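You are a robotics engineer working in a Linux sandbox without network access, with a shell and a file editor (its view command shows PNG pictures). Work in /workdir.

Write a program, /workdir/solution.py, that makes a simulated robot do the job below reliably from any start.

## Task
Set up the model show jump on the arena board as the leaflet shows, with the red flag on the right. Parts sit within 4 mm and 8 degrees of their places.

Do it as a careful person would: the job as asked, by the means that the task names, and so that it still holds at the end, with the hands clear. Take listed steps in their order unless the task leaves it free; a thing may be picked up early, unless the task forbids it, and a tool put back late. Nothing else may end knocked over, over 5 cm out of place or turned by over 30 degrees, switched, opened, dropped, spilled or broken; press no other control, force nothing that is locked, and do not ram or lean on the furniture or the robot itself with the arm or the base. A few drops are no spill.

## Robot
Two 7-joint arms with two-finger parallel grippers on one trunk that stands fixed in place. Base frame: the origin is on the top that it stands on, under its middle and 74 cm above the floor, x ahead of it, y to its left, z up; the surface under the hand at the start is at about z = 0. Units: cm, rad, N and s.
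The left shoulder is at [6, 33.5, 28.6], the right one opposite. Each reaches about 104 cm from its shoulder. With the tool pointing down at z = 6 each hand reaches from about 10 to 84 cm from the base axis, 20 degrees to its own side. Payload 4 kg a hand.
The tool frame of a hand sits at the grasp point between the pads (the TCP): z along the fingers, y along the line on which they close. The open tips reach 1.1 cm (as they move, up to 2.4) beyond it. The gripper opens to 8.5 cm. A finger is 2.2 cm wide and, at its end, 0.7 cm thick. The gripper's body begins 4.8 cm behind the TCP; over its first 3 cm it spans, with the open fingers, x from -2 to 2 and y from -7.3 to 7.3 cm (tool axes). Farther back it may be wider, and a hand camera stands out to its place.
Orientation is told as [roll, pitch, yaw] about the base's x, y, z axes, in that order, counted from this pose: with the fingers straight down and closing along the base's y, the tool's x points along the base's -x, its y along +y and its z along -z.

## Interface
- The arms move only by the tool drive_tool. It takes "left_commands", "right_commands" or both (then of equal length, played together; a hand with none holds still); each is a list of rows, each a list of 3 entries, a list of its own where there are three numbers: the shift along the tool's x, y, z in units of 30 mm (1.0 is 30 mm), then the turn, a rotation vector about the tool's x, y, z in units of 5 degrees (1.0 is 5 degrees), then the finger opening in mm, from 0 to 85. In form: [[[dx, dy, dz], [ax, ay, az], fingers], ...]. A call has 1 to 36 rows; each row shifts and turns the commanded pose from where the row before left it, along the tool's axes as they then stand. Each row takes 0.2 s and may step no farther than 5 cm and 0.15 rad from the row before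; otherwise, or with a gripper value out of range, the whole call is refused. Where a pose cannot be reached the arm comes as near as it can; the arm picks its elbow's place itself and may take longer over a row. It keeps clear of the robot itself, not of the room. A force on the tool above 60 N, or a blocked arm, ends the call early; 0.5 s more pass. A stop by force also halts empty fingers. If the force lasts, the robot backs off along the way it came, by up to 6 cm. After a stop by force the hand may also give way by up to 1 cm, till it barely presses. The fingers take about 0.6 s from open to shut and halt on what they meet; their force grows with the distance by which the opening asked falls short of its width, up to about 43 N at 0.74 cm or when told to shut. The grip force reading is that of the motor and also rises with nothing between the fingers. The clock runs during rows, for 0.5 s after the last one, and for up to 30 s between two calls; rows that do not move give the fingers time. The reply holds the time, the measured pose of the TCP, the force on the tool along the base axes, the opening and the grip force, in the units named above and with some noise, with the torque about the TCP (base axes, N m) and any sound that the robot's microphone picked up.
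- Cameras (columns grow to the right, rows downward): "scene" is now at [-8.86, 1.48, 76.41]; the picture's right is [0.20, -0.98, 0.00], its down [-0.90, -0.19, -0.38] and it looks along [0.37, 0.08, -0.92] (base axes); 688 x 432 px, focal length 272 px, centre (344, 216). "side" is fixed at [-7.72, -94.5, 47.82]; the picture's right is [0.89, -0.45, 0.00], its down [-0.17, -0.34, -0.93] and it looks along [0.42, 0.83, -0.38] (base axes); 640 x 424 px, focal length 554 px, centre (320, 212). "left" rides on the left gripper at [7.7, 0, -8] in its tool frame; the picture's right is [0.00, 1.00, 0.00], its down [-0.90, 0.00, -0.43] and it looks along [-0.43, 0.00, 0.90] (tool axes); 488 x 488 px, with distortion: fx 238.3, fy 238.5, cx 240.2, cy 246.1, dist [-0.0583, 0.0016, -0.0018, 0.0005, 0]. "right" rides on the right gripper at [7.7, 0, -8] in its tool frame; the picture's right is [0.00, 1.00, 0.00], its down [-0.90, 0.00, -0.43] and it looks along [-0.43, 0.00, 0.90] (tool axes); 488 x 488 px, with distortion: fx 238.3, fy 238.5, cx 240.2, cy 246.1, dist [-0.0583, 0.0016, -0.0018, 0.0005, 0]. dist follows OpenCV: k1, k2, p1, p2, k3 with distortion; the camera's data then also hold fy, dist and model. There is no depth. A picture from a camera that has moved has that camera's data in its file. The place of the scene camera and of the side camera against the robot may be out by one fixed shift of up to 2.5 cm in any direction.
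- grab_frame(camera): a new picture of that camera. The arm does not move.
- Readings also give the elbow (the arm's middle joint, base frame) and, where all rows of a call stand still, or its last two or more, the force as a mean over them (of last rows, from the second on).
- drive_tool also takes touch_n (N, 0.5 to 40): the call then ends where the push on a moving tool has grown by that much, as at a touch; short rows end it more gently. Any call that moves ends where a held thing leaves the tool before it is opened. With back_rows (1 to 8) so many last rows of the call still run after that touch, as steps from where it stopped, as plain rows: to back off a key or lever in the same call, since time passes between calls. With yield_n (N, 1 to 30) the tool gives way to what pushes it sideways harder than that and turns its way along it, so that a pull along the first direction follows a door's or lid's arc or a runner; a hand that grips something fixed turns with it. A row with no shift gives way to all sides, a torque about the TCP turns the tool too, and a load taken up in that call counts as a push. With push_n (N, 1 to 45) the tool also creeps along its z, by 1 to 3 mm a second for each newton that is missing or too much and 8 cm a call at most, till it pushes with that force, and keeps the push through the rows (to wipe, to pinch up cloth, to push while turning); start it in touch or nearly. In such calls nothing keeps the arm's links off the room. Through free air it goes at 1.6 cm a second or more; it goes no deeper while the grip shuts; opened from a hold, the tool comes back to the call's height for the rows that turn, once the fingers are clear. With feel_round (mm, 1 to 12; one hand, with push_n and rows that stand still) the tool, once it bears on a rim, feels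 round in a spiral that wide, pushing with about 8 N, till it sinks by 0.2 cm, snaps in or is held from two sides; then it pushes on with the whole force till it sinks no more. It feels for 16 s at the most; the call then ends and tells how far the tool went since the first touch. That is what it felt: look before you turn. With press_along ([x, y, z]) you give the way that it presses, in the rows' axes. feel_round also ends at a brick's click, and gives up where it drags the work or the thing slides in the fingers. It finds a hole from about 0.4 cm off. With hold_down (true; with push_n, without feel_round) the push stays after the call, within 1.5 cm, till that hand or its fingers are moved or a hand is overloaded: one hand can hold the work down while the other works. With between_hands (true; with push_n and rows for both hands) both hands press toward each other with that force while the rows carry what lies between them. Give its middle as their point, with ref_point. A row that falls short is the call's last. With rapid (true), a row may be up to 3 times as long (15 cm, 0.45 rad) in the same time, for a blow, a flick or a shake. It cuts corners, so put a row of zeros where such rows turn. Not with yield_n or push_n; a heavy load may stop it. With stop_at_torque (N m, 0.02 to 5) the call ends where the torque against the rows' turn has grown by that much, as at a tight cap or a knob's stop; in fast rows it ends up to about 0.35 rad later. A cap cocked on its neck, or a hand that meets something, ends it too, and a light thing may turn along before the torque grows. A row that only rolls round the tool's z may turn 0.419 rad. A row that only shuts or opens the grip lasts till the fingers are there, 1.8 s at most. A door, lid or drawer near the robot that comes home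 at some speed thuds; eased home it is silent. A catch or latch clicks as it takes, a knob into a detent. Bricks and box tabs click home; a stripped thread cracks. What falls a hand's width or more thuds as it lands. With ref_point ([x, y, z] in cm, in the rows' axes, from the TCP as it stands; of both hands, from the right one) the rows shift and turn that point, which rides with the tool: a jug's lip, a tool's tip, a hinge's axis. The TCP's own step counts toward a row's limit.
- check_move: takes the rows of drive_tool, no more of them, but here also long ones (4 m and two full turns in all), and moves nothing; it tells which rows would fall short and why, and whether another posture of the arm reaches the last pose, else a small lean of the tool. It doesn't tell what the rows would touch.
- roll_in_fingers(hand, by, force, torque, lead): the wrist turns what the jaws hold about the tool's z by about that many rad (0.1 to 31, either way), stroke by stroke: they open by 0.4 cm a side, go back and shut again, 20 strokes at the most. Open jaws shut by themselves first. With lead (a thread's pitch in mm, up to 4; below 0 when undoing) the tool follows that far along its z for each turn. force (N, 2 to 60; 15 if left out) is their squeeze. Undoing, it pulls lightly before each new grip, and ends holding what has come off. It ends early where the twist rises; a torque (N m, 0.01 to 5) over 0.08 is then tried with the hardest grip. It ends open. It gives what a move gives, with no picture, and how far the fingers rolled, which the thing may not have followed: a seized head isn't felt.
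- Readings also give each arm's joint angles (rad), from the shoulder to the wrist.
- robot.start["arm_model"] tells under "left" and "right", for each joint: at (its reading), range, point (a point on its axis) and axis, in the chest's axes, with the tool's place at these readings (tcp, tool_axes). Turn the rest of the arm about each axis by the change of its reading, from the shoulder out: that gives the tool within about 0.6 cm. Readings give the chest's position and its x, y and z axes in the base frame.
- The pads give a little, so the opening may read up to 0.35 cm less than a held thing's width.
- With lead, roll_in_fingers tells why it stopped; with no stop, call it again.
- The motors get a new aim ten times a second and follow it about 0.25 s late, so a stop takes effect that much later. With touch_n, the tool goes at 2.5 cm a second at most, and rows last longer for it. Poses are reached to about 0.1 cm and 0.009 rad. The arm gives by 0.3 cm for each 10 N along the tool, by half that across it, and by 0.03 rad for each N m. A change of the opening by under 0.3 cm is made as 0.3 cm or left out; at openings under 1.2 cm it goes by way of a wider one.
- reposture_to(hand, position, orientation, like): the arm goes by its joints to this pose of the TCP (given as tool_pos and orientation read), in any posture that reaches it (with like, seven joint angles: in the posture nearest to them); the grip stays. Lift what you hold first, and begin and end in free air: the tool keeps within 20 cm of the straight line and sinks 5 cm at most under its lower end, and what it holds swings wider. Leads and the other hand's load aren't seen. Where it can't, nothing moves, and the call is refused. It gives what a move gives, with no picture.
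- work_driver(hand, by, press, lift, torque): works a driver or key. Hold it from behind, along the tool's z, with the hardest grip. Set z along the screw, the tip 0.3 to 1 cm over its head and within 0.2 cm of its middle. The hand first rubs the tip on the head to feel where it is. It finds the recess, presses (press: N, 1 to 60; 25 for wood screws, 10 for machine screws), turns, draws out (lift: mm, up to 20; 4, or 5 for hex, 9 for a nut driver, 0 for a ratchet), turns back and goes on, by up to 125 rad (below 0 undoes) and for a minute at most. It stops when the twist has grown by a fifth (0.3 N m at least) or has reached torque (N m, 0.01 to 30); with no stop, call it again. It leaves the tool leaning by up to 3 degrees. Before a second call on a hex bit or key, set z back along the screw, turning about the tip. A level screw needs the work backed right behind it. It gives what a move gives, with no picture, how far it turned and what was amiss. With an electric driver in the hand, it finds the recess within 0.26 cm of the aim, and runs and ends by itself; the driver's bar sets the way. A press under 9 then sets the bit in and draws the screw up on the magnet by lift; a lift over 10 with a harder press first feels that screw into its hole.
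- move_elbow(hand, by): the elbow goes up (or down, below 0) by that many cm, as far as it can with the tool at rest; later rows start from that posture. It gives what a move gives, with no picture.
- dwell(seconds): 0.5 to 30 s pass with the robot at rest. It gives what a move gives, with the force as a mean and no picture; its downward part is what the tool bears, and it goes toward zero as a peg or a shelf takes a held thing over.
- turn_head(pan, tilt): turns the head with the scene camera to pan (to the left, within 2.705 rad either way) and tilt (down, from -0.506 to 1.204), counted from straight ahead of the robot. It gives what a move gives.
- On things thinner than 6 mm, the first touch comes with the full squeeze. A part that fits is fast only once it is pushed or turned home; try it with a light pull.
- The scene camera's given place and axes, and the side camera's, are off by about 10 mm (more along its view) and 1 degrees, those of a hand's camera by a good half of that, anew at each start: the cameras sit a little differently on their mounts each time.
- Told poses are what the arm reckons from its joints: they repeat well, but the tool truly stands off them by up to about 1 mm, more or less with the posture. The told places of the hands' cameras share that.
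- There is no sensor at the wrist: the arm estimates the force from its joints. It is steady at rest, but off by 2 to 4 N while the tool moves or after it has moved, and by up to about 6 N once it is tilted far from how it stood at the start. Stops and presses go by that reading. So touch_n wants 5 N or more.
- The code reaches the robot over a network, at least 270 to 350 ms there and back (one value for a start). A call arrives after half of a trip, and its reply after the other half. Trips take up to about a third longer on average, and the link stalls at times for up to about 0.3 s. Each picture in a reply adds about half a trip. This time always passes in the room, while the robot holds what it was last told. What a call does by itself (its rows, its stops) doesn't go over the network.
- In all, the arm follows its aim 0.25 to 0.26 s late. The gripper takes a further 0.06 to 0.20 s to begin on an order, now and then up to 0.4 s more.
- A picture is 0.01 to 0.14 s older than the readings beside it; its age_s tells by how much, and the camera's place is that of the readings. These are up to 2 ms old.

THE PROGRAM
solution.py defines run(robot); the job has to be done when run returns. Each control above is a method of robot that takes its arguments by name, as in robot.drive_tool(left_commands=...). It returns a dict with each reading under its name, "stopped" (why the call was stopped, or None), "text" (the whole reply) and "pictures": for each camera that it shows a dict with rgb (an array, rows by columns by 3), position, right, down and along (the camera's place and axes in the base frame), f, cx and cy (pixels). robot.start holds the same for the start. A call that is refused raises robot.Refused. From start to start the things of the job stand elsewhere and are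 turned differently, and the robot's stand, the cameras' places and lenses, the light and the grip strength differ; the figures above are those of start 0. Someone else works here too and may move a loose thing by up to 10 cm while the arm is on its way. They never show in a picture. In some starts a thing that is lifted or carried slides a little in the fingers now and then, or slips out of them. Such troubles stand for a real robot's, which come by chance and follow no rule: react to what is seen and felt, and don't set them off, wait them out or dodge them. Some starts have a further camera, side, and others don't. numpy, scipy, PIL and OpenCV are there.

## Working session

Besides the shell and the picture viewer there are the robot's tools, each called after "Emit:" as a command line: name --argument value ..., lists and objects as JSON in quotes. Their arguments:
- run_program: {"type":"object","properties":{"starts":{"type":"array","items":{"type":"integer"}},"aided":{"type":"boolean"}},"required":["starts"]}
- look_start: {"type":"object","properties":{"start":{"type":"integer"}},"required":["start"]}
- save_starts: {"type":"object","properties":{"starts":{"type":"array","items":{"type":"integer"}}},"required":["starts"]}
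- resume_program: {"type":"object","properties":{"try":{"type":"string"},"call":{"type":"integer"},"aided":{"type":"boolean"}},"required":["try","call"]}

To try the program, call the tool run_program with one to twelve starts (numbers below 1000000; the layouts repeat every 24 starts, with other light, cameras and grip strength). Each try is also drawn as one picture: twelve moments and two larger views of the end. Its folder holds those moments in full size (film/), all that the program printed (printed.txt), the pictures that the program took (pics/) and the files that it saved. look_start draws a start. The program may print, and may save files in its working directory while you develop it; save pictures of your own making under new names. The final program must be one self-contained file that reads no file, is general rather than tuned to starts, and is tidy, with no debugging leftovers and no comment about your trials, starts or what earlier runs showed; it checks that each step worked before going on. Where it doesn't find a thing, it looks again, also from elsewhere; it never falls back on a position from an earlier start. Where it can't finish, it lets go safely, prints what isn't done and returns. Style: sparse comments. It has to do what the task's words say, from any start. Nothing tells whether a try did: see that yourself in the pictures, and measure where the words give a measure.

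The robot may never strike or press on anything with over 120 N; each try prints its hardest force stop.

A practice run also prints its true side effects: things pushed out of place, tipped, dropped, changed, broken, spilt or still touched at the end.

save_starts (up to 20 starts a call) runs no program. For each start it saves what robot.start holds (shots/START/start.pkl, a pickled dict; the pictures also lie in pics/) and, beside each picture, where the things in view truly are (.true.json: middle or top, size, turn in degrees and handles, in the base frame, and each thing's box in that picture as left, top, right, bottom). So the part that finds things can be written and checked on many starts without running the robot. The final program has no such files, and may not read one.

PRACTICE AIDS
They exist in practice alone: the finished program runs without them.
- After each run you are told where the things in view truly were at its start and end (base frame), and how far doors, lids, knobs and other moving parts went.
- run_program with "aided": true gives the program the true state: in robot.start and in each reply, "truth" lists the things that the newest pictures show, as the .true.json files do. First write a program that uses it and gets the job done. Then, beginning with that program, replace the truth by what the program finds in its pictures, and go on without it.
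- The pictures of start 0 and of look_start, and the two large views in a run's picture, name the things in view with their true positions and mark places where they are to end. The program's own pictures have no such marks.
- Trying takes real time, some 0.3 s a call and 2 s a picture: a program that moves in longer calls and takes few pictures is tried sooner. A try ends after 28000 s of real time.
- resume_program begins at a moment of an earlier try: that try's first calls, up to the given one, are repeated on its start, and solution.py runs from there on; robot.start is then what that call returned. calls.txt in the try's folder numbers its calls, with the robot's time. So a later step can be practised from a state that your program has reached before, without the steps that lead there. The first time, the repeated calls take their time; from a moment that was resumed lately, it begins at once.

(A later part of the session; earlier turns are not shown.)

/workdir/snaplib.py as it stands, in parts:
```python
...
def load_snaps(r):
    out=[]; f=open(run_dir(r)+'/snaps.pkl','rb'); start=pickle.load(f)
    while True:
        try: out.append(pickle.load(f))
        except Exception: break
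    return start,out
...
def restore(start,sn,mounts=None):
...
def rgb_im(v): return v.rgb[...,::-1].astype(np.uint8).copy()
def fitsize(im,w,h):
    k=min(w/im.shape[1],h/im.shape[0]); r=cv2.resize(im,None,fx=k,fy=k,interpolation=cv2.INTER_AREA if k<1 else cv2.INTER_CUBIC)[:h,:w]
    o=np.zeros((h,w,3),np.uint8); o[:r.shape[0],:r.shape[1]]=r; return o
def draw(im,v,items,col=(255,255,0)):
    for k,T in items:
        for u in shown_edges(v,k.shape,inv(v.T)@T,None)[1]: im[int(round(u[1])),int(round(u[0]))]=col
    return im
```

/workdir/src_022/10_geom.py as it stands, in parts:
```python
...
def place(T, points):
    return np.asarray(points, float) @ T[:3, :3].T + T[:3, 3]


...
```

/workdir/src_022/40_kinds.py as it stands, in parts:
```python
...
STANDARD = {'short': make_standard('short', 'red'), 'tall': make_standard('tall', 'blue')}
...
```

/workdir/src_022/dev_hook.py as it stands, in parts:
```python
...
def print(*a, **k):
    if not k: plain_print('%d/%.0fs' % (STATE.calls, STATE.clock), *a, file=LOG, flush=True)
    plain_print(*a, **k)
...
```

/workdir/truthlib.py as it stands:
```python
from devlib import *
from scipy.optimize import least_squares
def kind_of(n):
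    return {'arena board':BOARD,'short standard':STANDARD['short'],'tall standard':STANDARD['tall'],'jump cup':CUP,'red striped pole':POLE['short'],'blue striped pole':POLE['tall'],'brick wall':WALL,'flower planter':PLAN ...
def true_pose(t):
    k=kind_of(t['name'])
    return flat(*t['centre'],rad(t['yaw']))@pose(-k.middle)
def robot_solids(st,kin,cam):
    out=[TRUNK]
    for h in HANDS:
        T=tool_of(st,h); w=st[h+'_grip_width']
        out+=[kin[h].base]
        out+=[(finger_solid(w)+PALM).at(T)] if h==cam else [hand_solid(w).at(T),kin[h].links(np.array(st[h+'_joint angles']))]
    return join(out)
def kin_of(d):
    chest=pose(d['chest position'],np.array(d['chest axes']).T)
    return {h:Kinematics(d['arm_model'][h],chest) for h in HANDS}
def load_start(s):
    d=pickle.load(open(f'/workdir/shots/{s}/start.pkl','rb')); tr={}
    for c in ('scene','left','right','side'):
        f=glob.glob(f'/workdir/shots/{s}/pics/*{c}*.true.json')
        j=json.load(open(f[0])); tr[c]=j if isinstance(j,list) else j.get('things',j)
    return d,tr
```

```bash
cd /workdir && grep -v "observe\|PIC" runs/038_start1310/log.txt | grep -B75 -A28 "didn't go home" | cut -c1-175 | grep -v "see_board" | head -110
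```

```text
221/631s grip fit 0.59 moved [ 0.12  0.14 -0.01] [-0.1  0.4  0. ]
221/631s likeness 160 (0.0s)
222/634s     drive l <module>>take 8 [38.33 55.25 22.08] y-84.8 t0.2 err [ 0.03 -0.09 -0.01] 0.09 w 1.4 F [-0.7, -0.1, -0.6] q [-0.6  0.3 -0.   1.8  0.   1.   2.1]  
223/643s     drive l bring>travel 36 [23.08 10.77 30.72] y81.2 t0.8 err [-0.   -0.01  0.11] 0.48 w 1.4 F [1.3, -0.7, -0.6] q [ 0.4 -0.  -0.5  1.9 -0.   1.3 -2.3]  
224/645s     drive l bring>travel 6 [21.87 10.32 20.41] y85.9 t0.6 err [0.06 0.04 0.05] 0.22 w 1.4 F [-0.6, 1.3, -0.2] q [ 0.5  0.1 -0.5  2.2  0.   0.9 -2.5]  
225/645s see_load ('score 0.64', 'moved', [0.22, 0.02, -0.05], [-0.1, 1.0, 0.0]) (0.6s)
225/645s sight_slot ('[21.78 10.33 16.18] y86.0 t1.6', 'off', [0.16, 0.27, 4.23]) (0.7s)
226/648s     drive l fit_in>poise 6 [21.84 10.36 18.29] y86.0 t1.7 err [0.06 0.03 0.01] 0.14 w 1.4 F [0.2, 0.0, -0.3] q [ 0.5  0.1 -0.5  2.2  0.1  0.8 -2.5]  
227/648s see_load ('score 0.65', 'moved', [0.05, 0.01, -0.03], [-0.1, 0.3, 0.0]) (0.5s)
227/648s sight_slot ('[21.8  10.36 16.16] y86.0 t1.9', 'off', [0.06, 0.06, 2.13]) (0.7s)
228/653s     drive l seat>lower 25 [21.81 10.23 17.29] y86.0 t1.7 err [ 0.08 -0.05  2.23] 0.10 w 1.4 F [-0.6, 1.1, 0.3] q [ 0.5  0.1 -0.5  2.2  0.1  0.8 -2.5] TOUCH 
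229/653s see_load ('score 0.63', 'moved', [0.05, -0.05, 0.01], [-0.0, 0.1, 0.0]) (0.5s)
229/653s sight_slot ('[21.85 10.33 16.16] y85.9 t2.0', 'off', [-0.01, -0.02, 1.13]) (0.7s)
229/653s standing_off above 1.13 beside 0.02 (0.0s)
230/656s     drive l fit_in>poise 4 [21.86 10.39 18.26] y86.0 t1.7 err [ 0.01  0.06 -0.  ] 0.38 w 1.4 F [0.3, 0.3, 0.1] q [ 0.5  0.1 -0.5  2.2  0.1  0.8 -2.5]  
231/656s see_load ('score 0.63', 'moved', [-0.04, -0.05, -0.02], [0.0, -0.0, 0.0]) (0.5s)
231/656s sight_slot ('[21.86 10.38 16.16] y85.9 t2.0', 'off', [0.05, 0.08, 2.1]) (0.7s)
232/660s     drive l seat>lower 25 [21.77 10.24 17.28] y86.0 t1.7 err [-0.03 -0.03  2.24] 0.26 w 1.4 F [-0.5, 0.0, 0.7] q [ 0.5  0.1 -0.5  2.2  0.1  0.8 -2.5] TOUCH 
233/660s see_load ('score 0.67', 'moved', [0.12, 0.03, -0.01], [0.0, 0.4, -0.0]) (0.5s)
233/660s sight_slot ('[21.83 10.36 16.16] y86.0 t2.4', 'off', [-0.02, 0.06, 1.12]) (0.7s)
233/660s standing_off above 1.13 beside 0.07 (0.0s)
234/663s     drive l fit_in>poise 4 [21.83 10.34 18.3 ] y86.1 t2.4 err [-0.   -0.02  0.04] 0.09 w 1.4 F [0.0, 0.6, -0.1] q [ 0.4  0.1 -0.5  2.2  0.   0.8 -2.5]  
235/663s see_load ('score 0.63', 'moved', [-0.02, -0.01, -0.0], [0.0, -0.0, -0.0]) (0.5s)
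235/663s sight_slot ('[21.84 10.37 16.15] y86.0 t2.3', 'off', [-0.03, -0.05, 2.15]) (0.7s)
236/667s     drive l seat>lower 25 [21.86 10.36 17.29] y86.1 t2.4 err [-0.01 -0.    2.24] 0.16 w 1.4 F [-0.3, 0.0, -0.4] q [ 0.5  0.1 -0.5  2.2  0.1  0.8 -2.5] TOUCH 
237/667s see_load ('score 0.64', 'moved', [0.1, 0.02, 0.0], [-0.0, 0.3, -0.0]) (0.5s)
237/667s sight_slot ('[21.84 10.36 16.14] y86.0 t2.7', 'off', [-0.02, 0.08, 1.15]) (0.7s)
237/667s standing_off above 1.15 beside 0.08 (0.0s)
238/670s     drive l fit_in>poise 4 [21.82 10.39 18.21] y86.1 t2.9 err [-0.02  0.03 -0.03] 0.30 w 1.4 F [-0.3, 0.4, -1.0] q [ 0.4  0.1 -0.5  2.2  0.   0.8 -2.5]  
239/670s see_load ('score 0.64', 'moved', [-0.02, 0.01, -0.01], [-0.0, 0.0, -0.0]) (0.5s)
239/670s sight_slot ('[21.84 10.38 16.11] y86.0 t2.7', 'off', [0.02, -0.05, 2.1]) (0.7s)
240/674s     drive l seat>lower 24 [21.84 10.46 17.26] y86.1 t2.9 err [-0.01 -0.    2.13] 0.21 w 1.4 F [-0.9, 0.5, 1.6] q [ 0.5  0.1 -0.5  2.2  0.   0.7 -2.5] TOUCH 
241/674s see_load ('score 0.66', 'moved', [0.04, 0.02, -0.02], [-0.0, 0.2, -0.0]) (0.5s)
241/674s sight_slot ('[21.81 10.39 16.12] y86.0 t2.9', 'off', [0.06, 0.05, 1.14]) (0.7s)
241/674s standing_off above 1.15 beside 0.08 (0.0s)
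242/677s     drive l fit_in>poise 4 [21.89 10.4  18.2 ] y86.1 t2.9 err [ 0.08  0.01 -0.02] 0.17 w 1.4 F [0.6, -0.5, -0.7] q [ 0.4  0.1 -0.5  2.2  0.   0.8 -2.5]  
243/677s see_load ('score 0.66', 'moved', [0.02, -0.05, 0.01], [0.0, -0.0, -0.0]) (0.5s)
243/677s sight_slot ('[21.86 10.37 16.13] y86.0 t2.9', 'off', [0.06, 0.01, 2.07]) (0.7s)
244/682s     drive l seat>lower 24 [21.74 10.42 17.29] y86.1 t2.9 err [0.03 0.05 2.18] 0.12 w 1.4 F [0.5, 0.3, 0.5] q [ 0.5  0.1 -0.5  2.2  0.   0.7 -2.5] TOUCH 
245/682s see_load ('score 0.64', 'moved', [0.03, 0.05, -0.01], [-0.0, 0.1, -0.0]) (0.5s)
245/682s sight_slot ('[21.82 10.37 16.14] y86.1 t3.0', 'off', [-0.04, 0.07, 1.15]) (0.7s)
245/682s standing_off above 1.16 beside 0.08 (0.0s)
246/684s     drive l fit_in>poise 4 [21.87 10.39 18.21] y86.1 t3.1 err [ 0.05  0.02 -0.03] 0.24 w 1.4 F [0.4, -0.5, -0.8] q [ 0.4  0.1 -0.5  2.2  0.   0.8 -2.5]  
247/684s see_load ('score 0.64', 'moved', [0.0, -0.03, 0.01], [0.0, -0.0, -0.0]) (0.5s)
247/684s sight_slot ('[21.87 10.38 16.13] y86.0 t3.0', 'off', [-0.06, -0.02, 2.08]) (0.6s)
248/689s     drive l seat>lower 24 [21.92 10.39 17.29] y86.1 t3.1 err [-0.05  0.04  2.16] 0.28 w 1.4 F [0.1, -0.1, 0.6] q [ 0.4  0.1 -0.5  2.2  0.   0.7 -2.5] TOUCH 
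249/689s see_load ('score 0.65', 'moved', [0.02, 0.02, -0.02], [-0.0, 0.2, -0.0]) (0.5s)
249/689s sight_slot ('[21.85 10.39 16.12] y86.0 t3.1', 'off', [-0.02, 0.02, 1.17]) (0.7s)
249/689s standing_off above 1.18 beside 0.03 (0.0s)
250/692s     drive l fit_in>poise 4 [21.88 10.42 18.18] y86.1 t3.1 err [ 0.03  0.03 -0.04] 0.23 w 1.4 F [0.3, -0.6, -1.2] q [ 0.4  0.1 -0.5  2.2  0.   0.8 -2.5]  
251/692s see_load ('score 0.64', 'moved', [0.0, 0.03, -0.0], [0.0, 0.0, -0.0]) (0.6s)
251/692s sight_slot ('[21.86 10.36 16.12] y86.0 t3.1', 'off', [-0.04, 0.08, 2.06]) (0.7s)
252/696s     drive l seat>lower 24 [21.84 10.41 17.28] y86.1 t3.1 err [-0.03  0.    2.17] 0.16 w 1.4 F [-0.3, -0.3, 0.6] q [ 0.5  0.1 -0.5  2.2  0.   0.7 -2.5] TOUCH 
253/696s see_load ('score 0.62', 'moved', [0.09, -0.0, -0.01], [0.0, 0.3, -0.0]) (0.5s)
253/696s sight_slot ('[21.83 10.38 16.09] y85.9 t3.4', 'off', [-0.06, 0.12, 1.19]) (0.7s)
253/696s standing_off above 1.20 beside 0.14 (0.0s)
254/699s     drive l fit_in>poise 4 [21.88 10.38 18.19] y86.1 t3.6 err [ 0.05  0.   -0.  ] 0.29 w 1.4 F [-0.5, -0.1, -0.3] q [ 0.4  0.1 -0.5  2.2  0.   0.8 -2.4]  
255/699s see_load ('score 0.64', 'moved', [-0.01, -0.02, -0.02], [-0.1, 0.0, 0.0]) (0.5s)
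255/699s sight_slot ('[21.84 10.39 16.09] y85.9 t3.4', 'off', [0.03, -0.06, 2.1]) (0.7s)
255/699s Trying again: the left tall standard didn't go home.
256/702s     drive l bring>travel 2 [21.8  10.36 24.46] y86.0 t3.4 err [-0.05 -0.02  0.06] 0.14 w 1.4 F [0.4, 0.6, 0.3] q [ 0.4 -0.  -0.5  2.1 -0.1  1.  -2.4]  
257/704s     repos l travel>reposture 0 [22.87  8.83 24.89] y64.7 t3.6 err [-0.01 -0.01 -0.04] 0.21 w 1.4 F [-0.6, 0.4, -0.6] q [ 0.4  0.  -0.5  2.  -0.   1.  -2. ]  
258/707s     repos l travel>reposture 0 [24.88  5.69 25.71] y22.6 t3.8 err [ 0.   -0.01 -0.05] 0.15 w 1.4 F [-0.7, 1.0, 0.4] q [ 0.4  0.1 -0.5  1.9  0.   1.1 -1.4]  
259/710s     repos l travel>reposture 0 [26.78  2.5  26.25] y-19.2 t3.9 err [ 0.    0.01 -0.05] 0.16 w 1.4 F [0.3, 0.3, 0.5] q [ 0.5  0.2 -0.5  1.8  0.1  1.1 -0.7]  
260/714s     repos l travel>reposture 0 [28.59 -0.78 26.53] y-60.9 t3.6 err [ 0.04 -0.    0.  ] 0.33 w 1.4 F [0.1, 0.7, -1.6] q [ 0.6  0.3 -0.5  1.7  0.1  1.1 -0. ]  
261/716s     repos l travel>reposture 0 [30.24 -4.05 26.47] y-102.4 t3.8 err [0.06 0.03 0.02] 0.14 w 1.4 F [0.2, -0.8, -0.1] q [ 0.6  0.4 -0.5  1.6  0.1  1.2  0.7]  
262/720s     repos l travel>reposture 0 [31.66 -7.4  26.05] y-143.7 t3.4 err [ 0.03 -0.01 -0.02] 0.38 w 1.4 F [0.0, 1.3, -0.7] q [ 0.7  0.4 -0.5  1.5  0.2  1.2  1.3]  
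263/723s     repos l travel>reposture 0 [ 32.85 -10.67  25.39] y175.6 t3.3 err [-0.03 -0.    0.01] 0.20 w 1.4 F [0.4, -0.1, -0.1] q [ 0.7  0.5 -0.5  1.4  0.2  1.2  2. ]  
264/726s     repos l travel>reposture 0 [ 33.89 -13.99  24.38] y135.0 t3.4 err [-0.04 -0.09 -0.02] 0.21 w 1.4 F [0.3, 1.1, -1.0] q [ 0.8  0.6 -0.4  1.3  0.3  1.3  2.7]  
265/727s     drive l bring>travel 3 [ 34.   -13.85  19.39] y135.1 t3.5 err [ 0.07  0.05 -0.01] 0.24 w 1.4 F [-0.6, 0.6, -0.3] q [ 0.8  0.7 -0.4  1.4  0.3  1.1  2.7]  
266/727s see_load ('score 0.67', 'moved', [0.17, 0.02, 0.05], [-0.0, 0.4, 0.0]) (0.5s)
267/733s     drive l put_down>lower 24 [ 34.03 -13.99  15.65] y135.1 t3.6 err [0.03 0.01 1.19] 0.21 w 1.4 F [-0.3, -0.8, 0.4] q [ 0.8  0.7 -0.4  1.4  0.3  1.   2.6] TOUCH 
268/734s     drive l let_go>move 1 [ 34.   -13.99  15.71] y135.1 t3.5 err [-0.03  0.    0.01] 0.12 w 1.4 F [-0.3, -0.3, -0.1] q [ 0.8  0.7 -0.4  1.4  0.3  1.   2.6]  
269/736s     drive l let_go>set_fingers 3 [ 34.   -13.99  15.69] y135.1 t3.5 err [-0.02  0.   -0.01] 0.09 w 2.18 F [-0.3, -0.3, 0.2] q [ 0.8  0.7 -0.4  1.4  0.3  1.   2.6]  
270/738s     drive l put_down>let_go 7 [ 33.65 -13.61  24.21] y135.0 t3.6 err [-0.03 -0.02  0.03] 0.17 w 2.18 F [-0.1, 0.1, -0.3] q [ 0.8  0.6 -0.5  1.3  0.3  1.2  2.7]  
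272/745s     drive l look_from>travel 16 [27.59 20.21 24.15] y-129.9 t0.3 err [ 0.01 -0.03  0.15] 0.26 w 8.46 F [-0.3, -0.7, 0.9] q [ 0.4 -0.1 -0.1  2.1 -0.   1.1  1.7]  
273/745s see_slot ('the wall', True) (0.0s)
273/745s see_slot ('the right planter', True) (0.1s)
273/745s see_slot ('the left planter', True) (0.1s)
273/745s see_slot ('the right short standard', True) (0.1s)
273/745s see_slot ('the left short standard', True) (0.1s)
274/750s     drive l look_from>travel 15 [28.8  -9.63 23.98] y139.4 t0.4 err [ 0.02  0.   -0.02] 0.42 w 8.46 F [0.2, 0.5, 0.2] q [ 0.8  0.5 -0.5  1.4  0.2  1.2  2.6]  
276/759s     drive l look_from>travel 23 [ 33.39 -20.57  23.93] y-70.2 t0.2 err [-0.04 -0.01 -0.07] 0.21 w 8.46 F [-0.6, 1.1, 0.8] q [ 1.2  0.8  0.2  0.9 -0.1  1.4  0.2]  
278/766s     drive l look_from>travel 14 [ 41.65 -11.97  24.04] y17.4 t0.4 err [0.05 0.01 0.04] 0.36 w 8.46 F [0.2, 0.4, -0.4] q [ 1.1  0.7  0.5  1.1 -0.3  1.4 -1. ]  
280/771s     drive l look_from>travel 5 [ 45.79 -16.1   23.99] y30.9 t0.5 err [ 0.07 -0.01 -0.01] 0.46 w 8.46 F [-0.2, 0.2, 0.3] q [ 1.1  0.9  0.6  0.8 -0.4  1.6 -1.2]  
282/780s     drive l look_from>travel 36 [ 34.08 -16.29  23.97] y150.9 t0.2 err [-0.01 -0.   -0.03] 0.24 w 8.46 F [0.0, -0.4, 0.0] q [ 0.9  0.7 -0.3  1.1  0.2  1.4  2.5]  
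284/789s     drive l look_from>travel 36 [38.74 -2.09 26.57] y33.3 t16.0 err [0.06 0.01 0.06] 0.28 w 8.46 F [0.4, -0.5, -0.5] q [ 1.1  0.4  0.6  1.6 -0.5  1.1 -0.9]  
```

```bash
cd /workdir && export OMP_NUM_THREADS=1 && cat > u7.py <<'EOF'
from snaplib import *
start,sns=load_snaps('runs/038_start1310')
ims=[]
for i,sn in enumerate(sns):
    if 215<=sn['call']<=272:
        a=sn['arms']['left']; job,arm,v=restore(start,sn)
        tt=[t for t in sn['truth'] if t['name']=='tall standard']
        tt=min(tt,key=lambda t:np.linalg.norm(np.array(t['centre'])-a['tool'][:3,3])) if tt else None
        b=place(a['tool']@a['hold'],STANDARD['tall'].middle).round(2)
        print(i,sn['call'],sn['where'][-1],tt and (tt['centre'],tt['yaw'],tt.get('tilt')),'believed',b if a['load'] else None)
        if sn['call'] in (217,221,225,229,253,266,271):
            im=rgb_im(v)
            if a['load']: draw(im,v,[(STANDARD['tall'],a['tool']@a['hold'])])
            ims.append(fitsize(im[60:330,130:360],380,446))
ims=(ims+[ims[0]*0]*5)[:10]
cv2.imwrite('v/a.png',np.vstack([np.hstack(ims[:5]),np.hstack(ims[5:])]))
EOF
python u7.py;  grep -v "PIC" runs/038_start1310/log.txt | grep "^21[3-9]/\|^22[01]/" | cut -c1-330
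```

```text
72 215 look_from ([38.3, 55.1, 8.6], -86.0, 10) believed None
73 217 approach ([38.3, 55.1, 8.6], -86.0, 10) believed None
74 221 study ([38.2, 55.1, 8.6], -86.0, 10) believed None
75 225 sight_slot ([21.9, 10.6, 12.9], 85.0, 9) believed [21.92 10.3  12.95]
76 227 sight_slot ([21.9, 10.5, 10.9], 85.0, 8) believed [21.87 10.27 10.87]
77 229 sight_slot ([21.8, 10.4, 9.8], 85.0, 8) believed [21.84 10.15  9.9 ]
78 231 sight_slot ([21.8, 10.5, 10.8], 86.0, 8) believed [21.86 10.35 10.86]
79 233 sight_slot ([21.8, 10.4, 9.9], 86.0, 9) believed [21.72 10.17  9.9 ]
80 235 sight_slot ([21.8, 10.4, 10.8], 86.0, 8) believed [21.78 10.24 10.93]
81 237 sight_slot ([21.8, 10.5, 9.9], 86.0, 9) believed [21.8  10.24  9.92]
82 239 sight_slot ([21.8, 10.4, 10.8], 86.0, 8) believed [21.8  10.26 10.84]
83 241 sight_slot ([21.9, 10.5, 9.9], 86.0, 8) believed [21.83 10.31  9.9 ]
84 243 sight_slot ([21.8, 10.5, 10.8], 86.0, 8) believed [21.89 10.26 10.86]
85 245 sight_slot ([21.7, 10.5, 9.9], 86.0, 8) believed [21.7  10.3   9.94]
86 247 sight_slot ([21.8, 10.5, 10.8], 86.0, 8) believed [21.82 10.26 10.87]
87 249 sight_slot ([21.8, 10.5, 9.9], 86.0, 8) believed [21.83 10.27  9.94]
88 251 sight_slot ([21.8, 10.5, 10.8], 86.0, 8) believed [21.82 10.29 10.85]
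89 253 sight_slot ([21.8, 10.5, 9.9], 86.0, 9) believed [21.81 10.28  9.95]
90 255 sight_slot ([21.8, 10.4, 10.8], 86.0, 8) believed [21.88 10.24 10.87]
91 266 put_down ([34.0, -13.8, 11.9], 135.0, 8) believed [ 34.06 -13.98  12.09]
92 271 put_down ([39.5, -19.5, 1.0], -45.0, 90) believed None
213/606s observe ('lack', ['tall standard'], [('tall standard', '[37.68 64.97  0.6 ] y2.4 t0.2', 0.14, 1.0), ('tall standard', '[39.08 54.2   0.5 ] y-61.1 t0.0', 0.3, 'DOUBT')]) (2.1s)
214/615s     drive l look_from>travel 28 [30.39 40.45 27.08] y-104.9 t20.2 err [ 0.03 -0.04 -0.04] 0.24 w 8.5 F [-0.6, 0.1, 1.3] q [-0.2 -0.2 -0.3  2.2  0.3  1.1  1.6]  
215/615s observe ('lack', [], [('tall standard', '[38.63 55.57  0.5 ] y-177.9 t0.0', 0.27, 1.0)]) (2.0s)
215/615s choose ('tall standard', '[38.63 55.57  0.5 ] y-177.9 t0.0', 'left', 'w', 1.4, '[38.63 55.57 16.11] y-87.9 t0.0', 'the left tall standard', 'cost 0.5') (0.5s)
216/621s     drive l approach>travel 7 [38.63 55.56 24.6 ] y-88.0 t0.1 err [-0.   -0.01 -0.01] 0.14 w 4.99 F [-0.7, 0.4, 0.8] q [-0.6  0.3 -0.   1.7  0.   1.1  2.1]  
217/621s observe ('lack', [], [('tall standard', '[37.71 64.96  0.57] y3.5 t0.2', 0.19, 1.0), ('tall standard', '[38.29 55.35  0.51] y-174.8 t0.0', 0.13, 1.0)]) (1.6s)
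217/621s choose ('tall standard', '[38.29 55.35  0.51] y-174.8 t0.0', 'left', 'w', 1.4, '[38.3  55.36 16.13] y-84.8 t0.0', 'the left tall standard', 'cost -0.2') (0.4s)
218/625s     drive l <module>>take 3 [38.31 55.36 24.59] y-84.8 t0.2 err [ 0.01  0.   -0.04] 0.19 w 2.92 F [0.2, -0.2, 0.6] q [-0.6  0.3  0.   1.8  0.   1.1  2.1]  
219/629s     drive l take>move 19 [38.29 55.32 16.03] y-84.8 t0.2 err [-0.01 -0.04 -0.1 ] 0.19 w 2.92 F [-0.2, -0.8, 1.0] q [-0.6  0.4 -0.   1.9  0.   0.9  2.1]  
220/631s     drive l take>set_fingers 3 [38.3  55.32 16.08] y-84.8 t0.2 err [ 0.   -0.03 -0.02] 0.13 w 1.4 F [-0.2, -0.8, 1.4] q [-0.6  0.4 -0.   1.9  0.   0.9  2.1]  
221/631s grip fit 0.58 moved [ 0.12  0.04 -0.  ] [-0.   0.4  0. ]
221/631s grip fit 0.58 moved [ 0.11 -0.07 -0.  ] [0.  0.3 0. ]
221/631s grip fit 0.59 moved [ 0.12  0.14 -0.01] [-0.1  0.4  0. ]
221/631s likeness 160 (0.0s)
```

View /workdir/v/a.png

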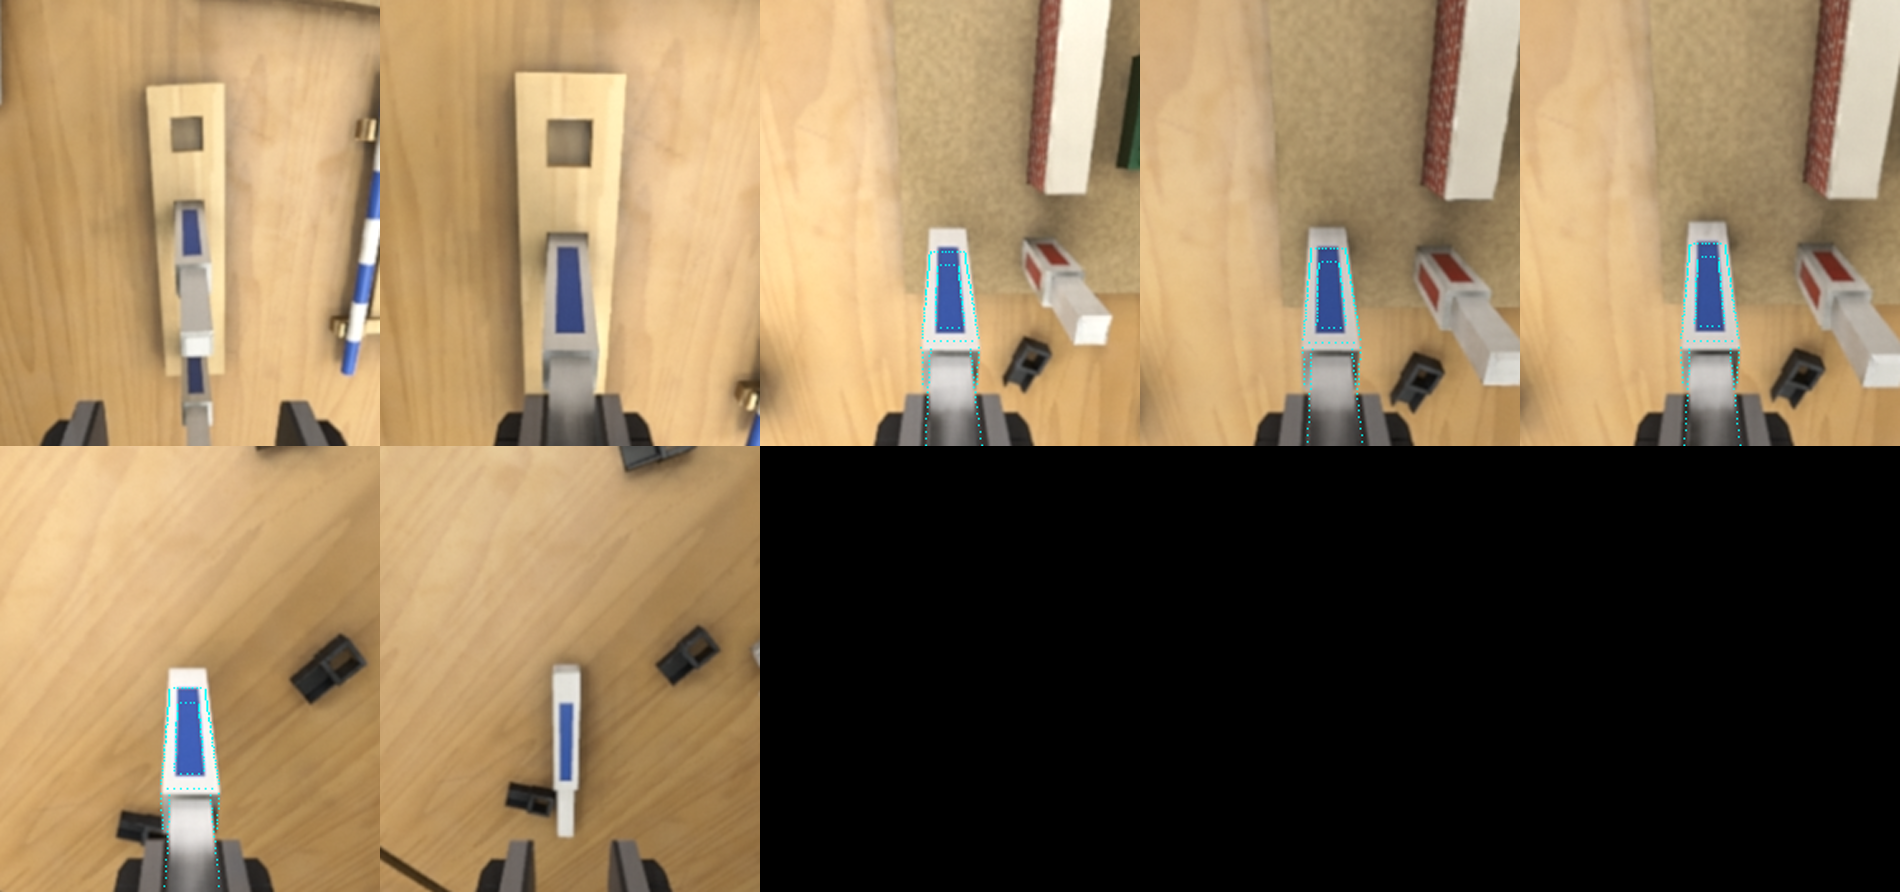

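```bash
cd /workdir && ls && wc -l src/* && cat build.sh && diff -r src src_022 | head
```

```text
__pycache__
b1.py
b2.py
build.sh
c1.py
c2.py
c3.py
c4.py
cs.py
cs3.py
devlib.py
dims.py
e1.py
e2.py
ed.py
fake.py
fdrop.py
fdrop2.py
fk.sh
fwhy.py
g1.py
g2.py
h1.py
h10.py
h11.py
h12.py
h13.py
h14.py
h15.py
h2.py
h20.py
h21.py
h22.py
h23.py
h24.py
h3.py
h4.py
h5.py
h6.py
h7.py
h8.py
h9.py
k1.py
k2.py
k3.py
k4.py
k5.py
m1.py
m2.py
m3.py
mounts16.pkl
pics
r1.py
r2.py
r3.py
r4.py
r5.py
r6.py
r7.py
reg.py
rp.py
runs
s1.py
s2.py
s3.py
s4.py
s5.py
s6.py
samples.pkl
shots
sm.py
snaplib.py
solution.py
src
src_010
src_011
src_012
src_013
src_014
src_015
src_016
src_017
src_018
src_019
src_020
src_021
src_022
start0
startmounts.pkl
t1.py
t10.py
t11.py
t12.py
t13.py
t14.py
t2.py
t3.py
t4.py
t5.py
t6.py
t7.py
t8.py
t9.py
t_follow.py
t_kin.py
t_lay.py
t_spot.py
tools_list.py
truthlib.py
u1.py
u2.py
u3.py
u4.py
u5.py
u6.py
u7.py
v
v24.py
v6.py
v8.py
v8b.py
   188 src/10_geom.py
   121 src/20_arm.py
   222 src/30_fit.py
   157 src/40_kinds.py
   367 src/50_spot.py
    75 src/55_tumble.py
   199 src/60_motion.py
   151 src/70_plan.py
   319 src/80_world.py
   662 src/90_job.py
    22 src/dev_drop.py
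    79 src/dev_hook.py
    25 src/dev_resume.py
    52 src/explore2.py
    62 src/explore_base.py
    33 src/x_small.py
     1 src/x_survey.py
  2735 total
#!/bin/sh
# build.sh [dev]
cd /workdir; cat src/[0-9]*.py > solution.py
[ "$1" = dev ] && cat src/dev_hook.py >> solution.py
[ -n "$2" ] && cat "$2" >> solution.py
python -m py_compile solution.py && wc -l solution.py
```

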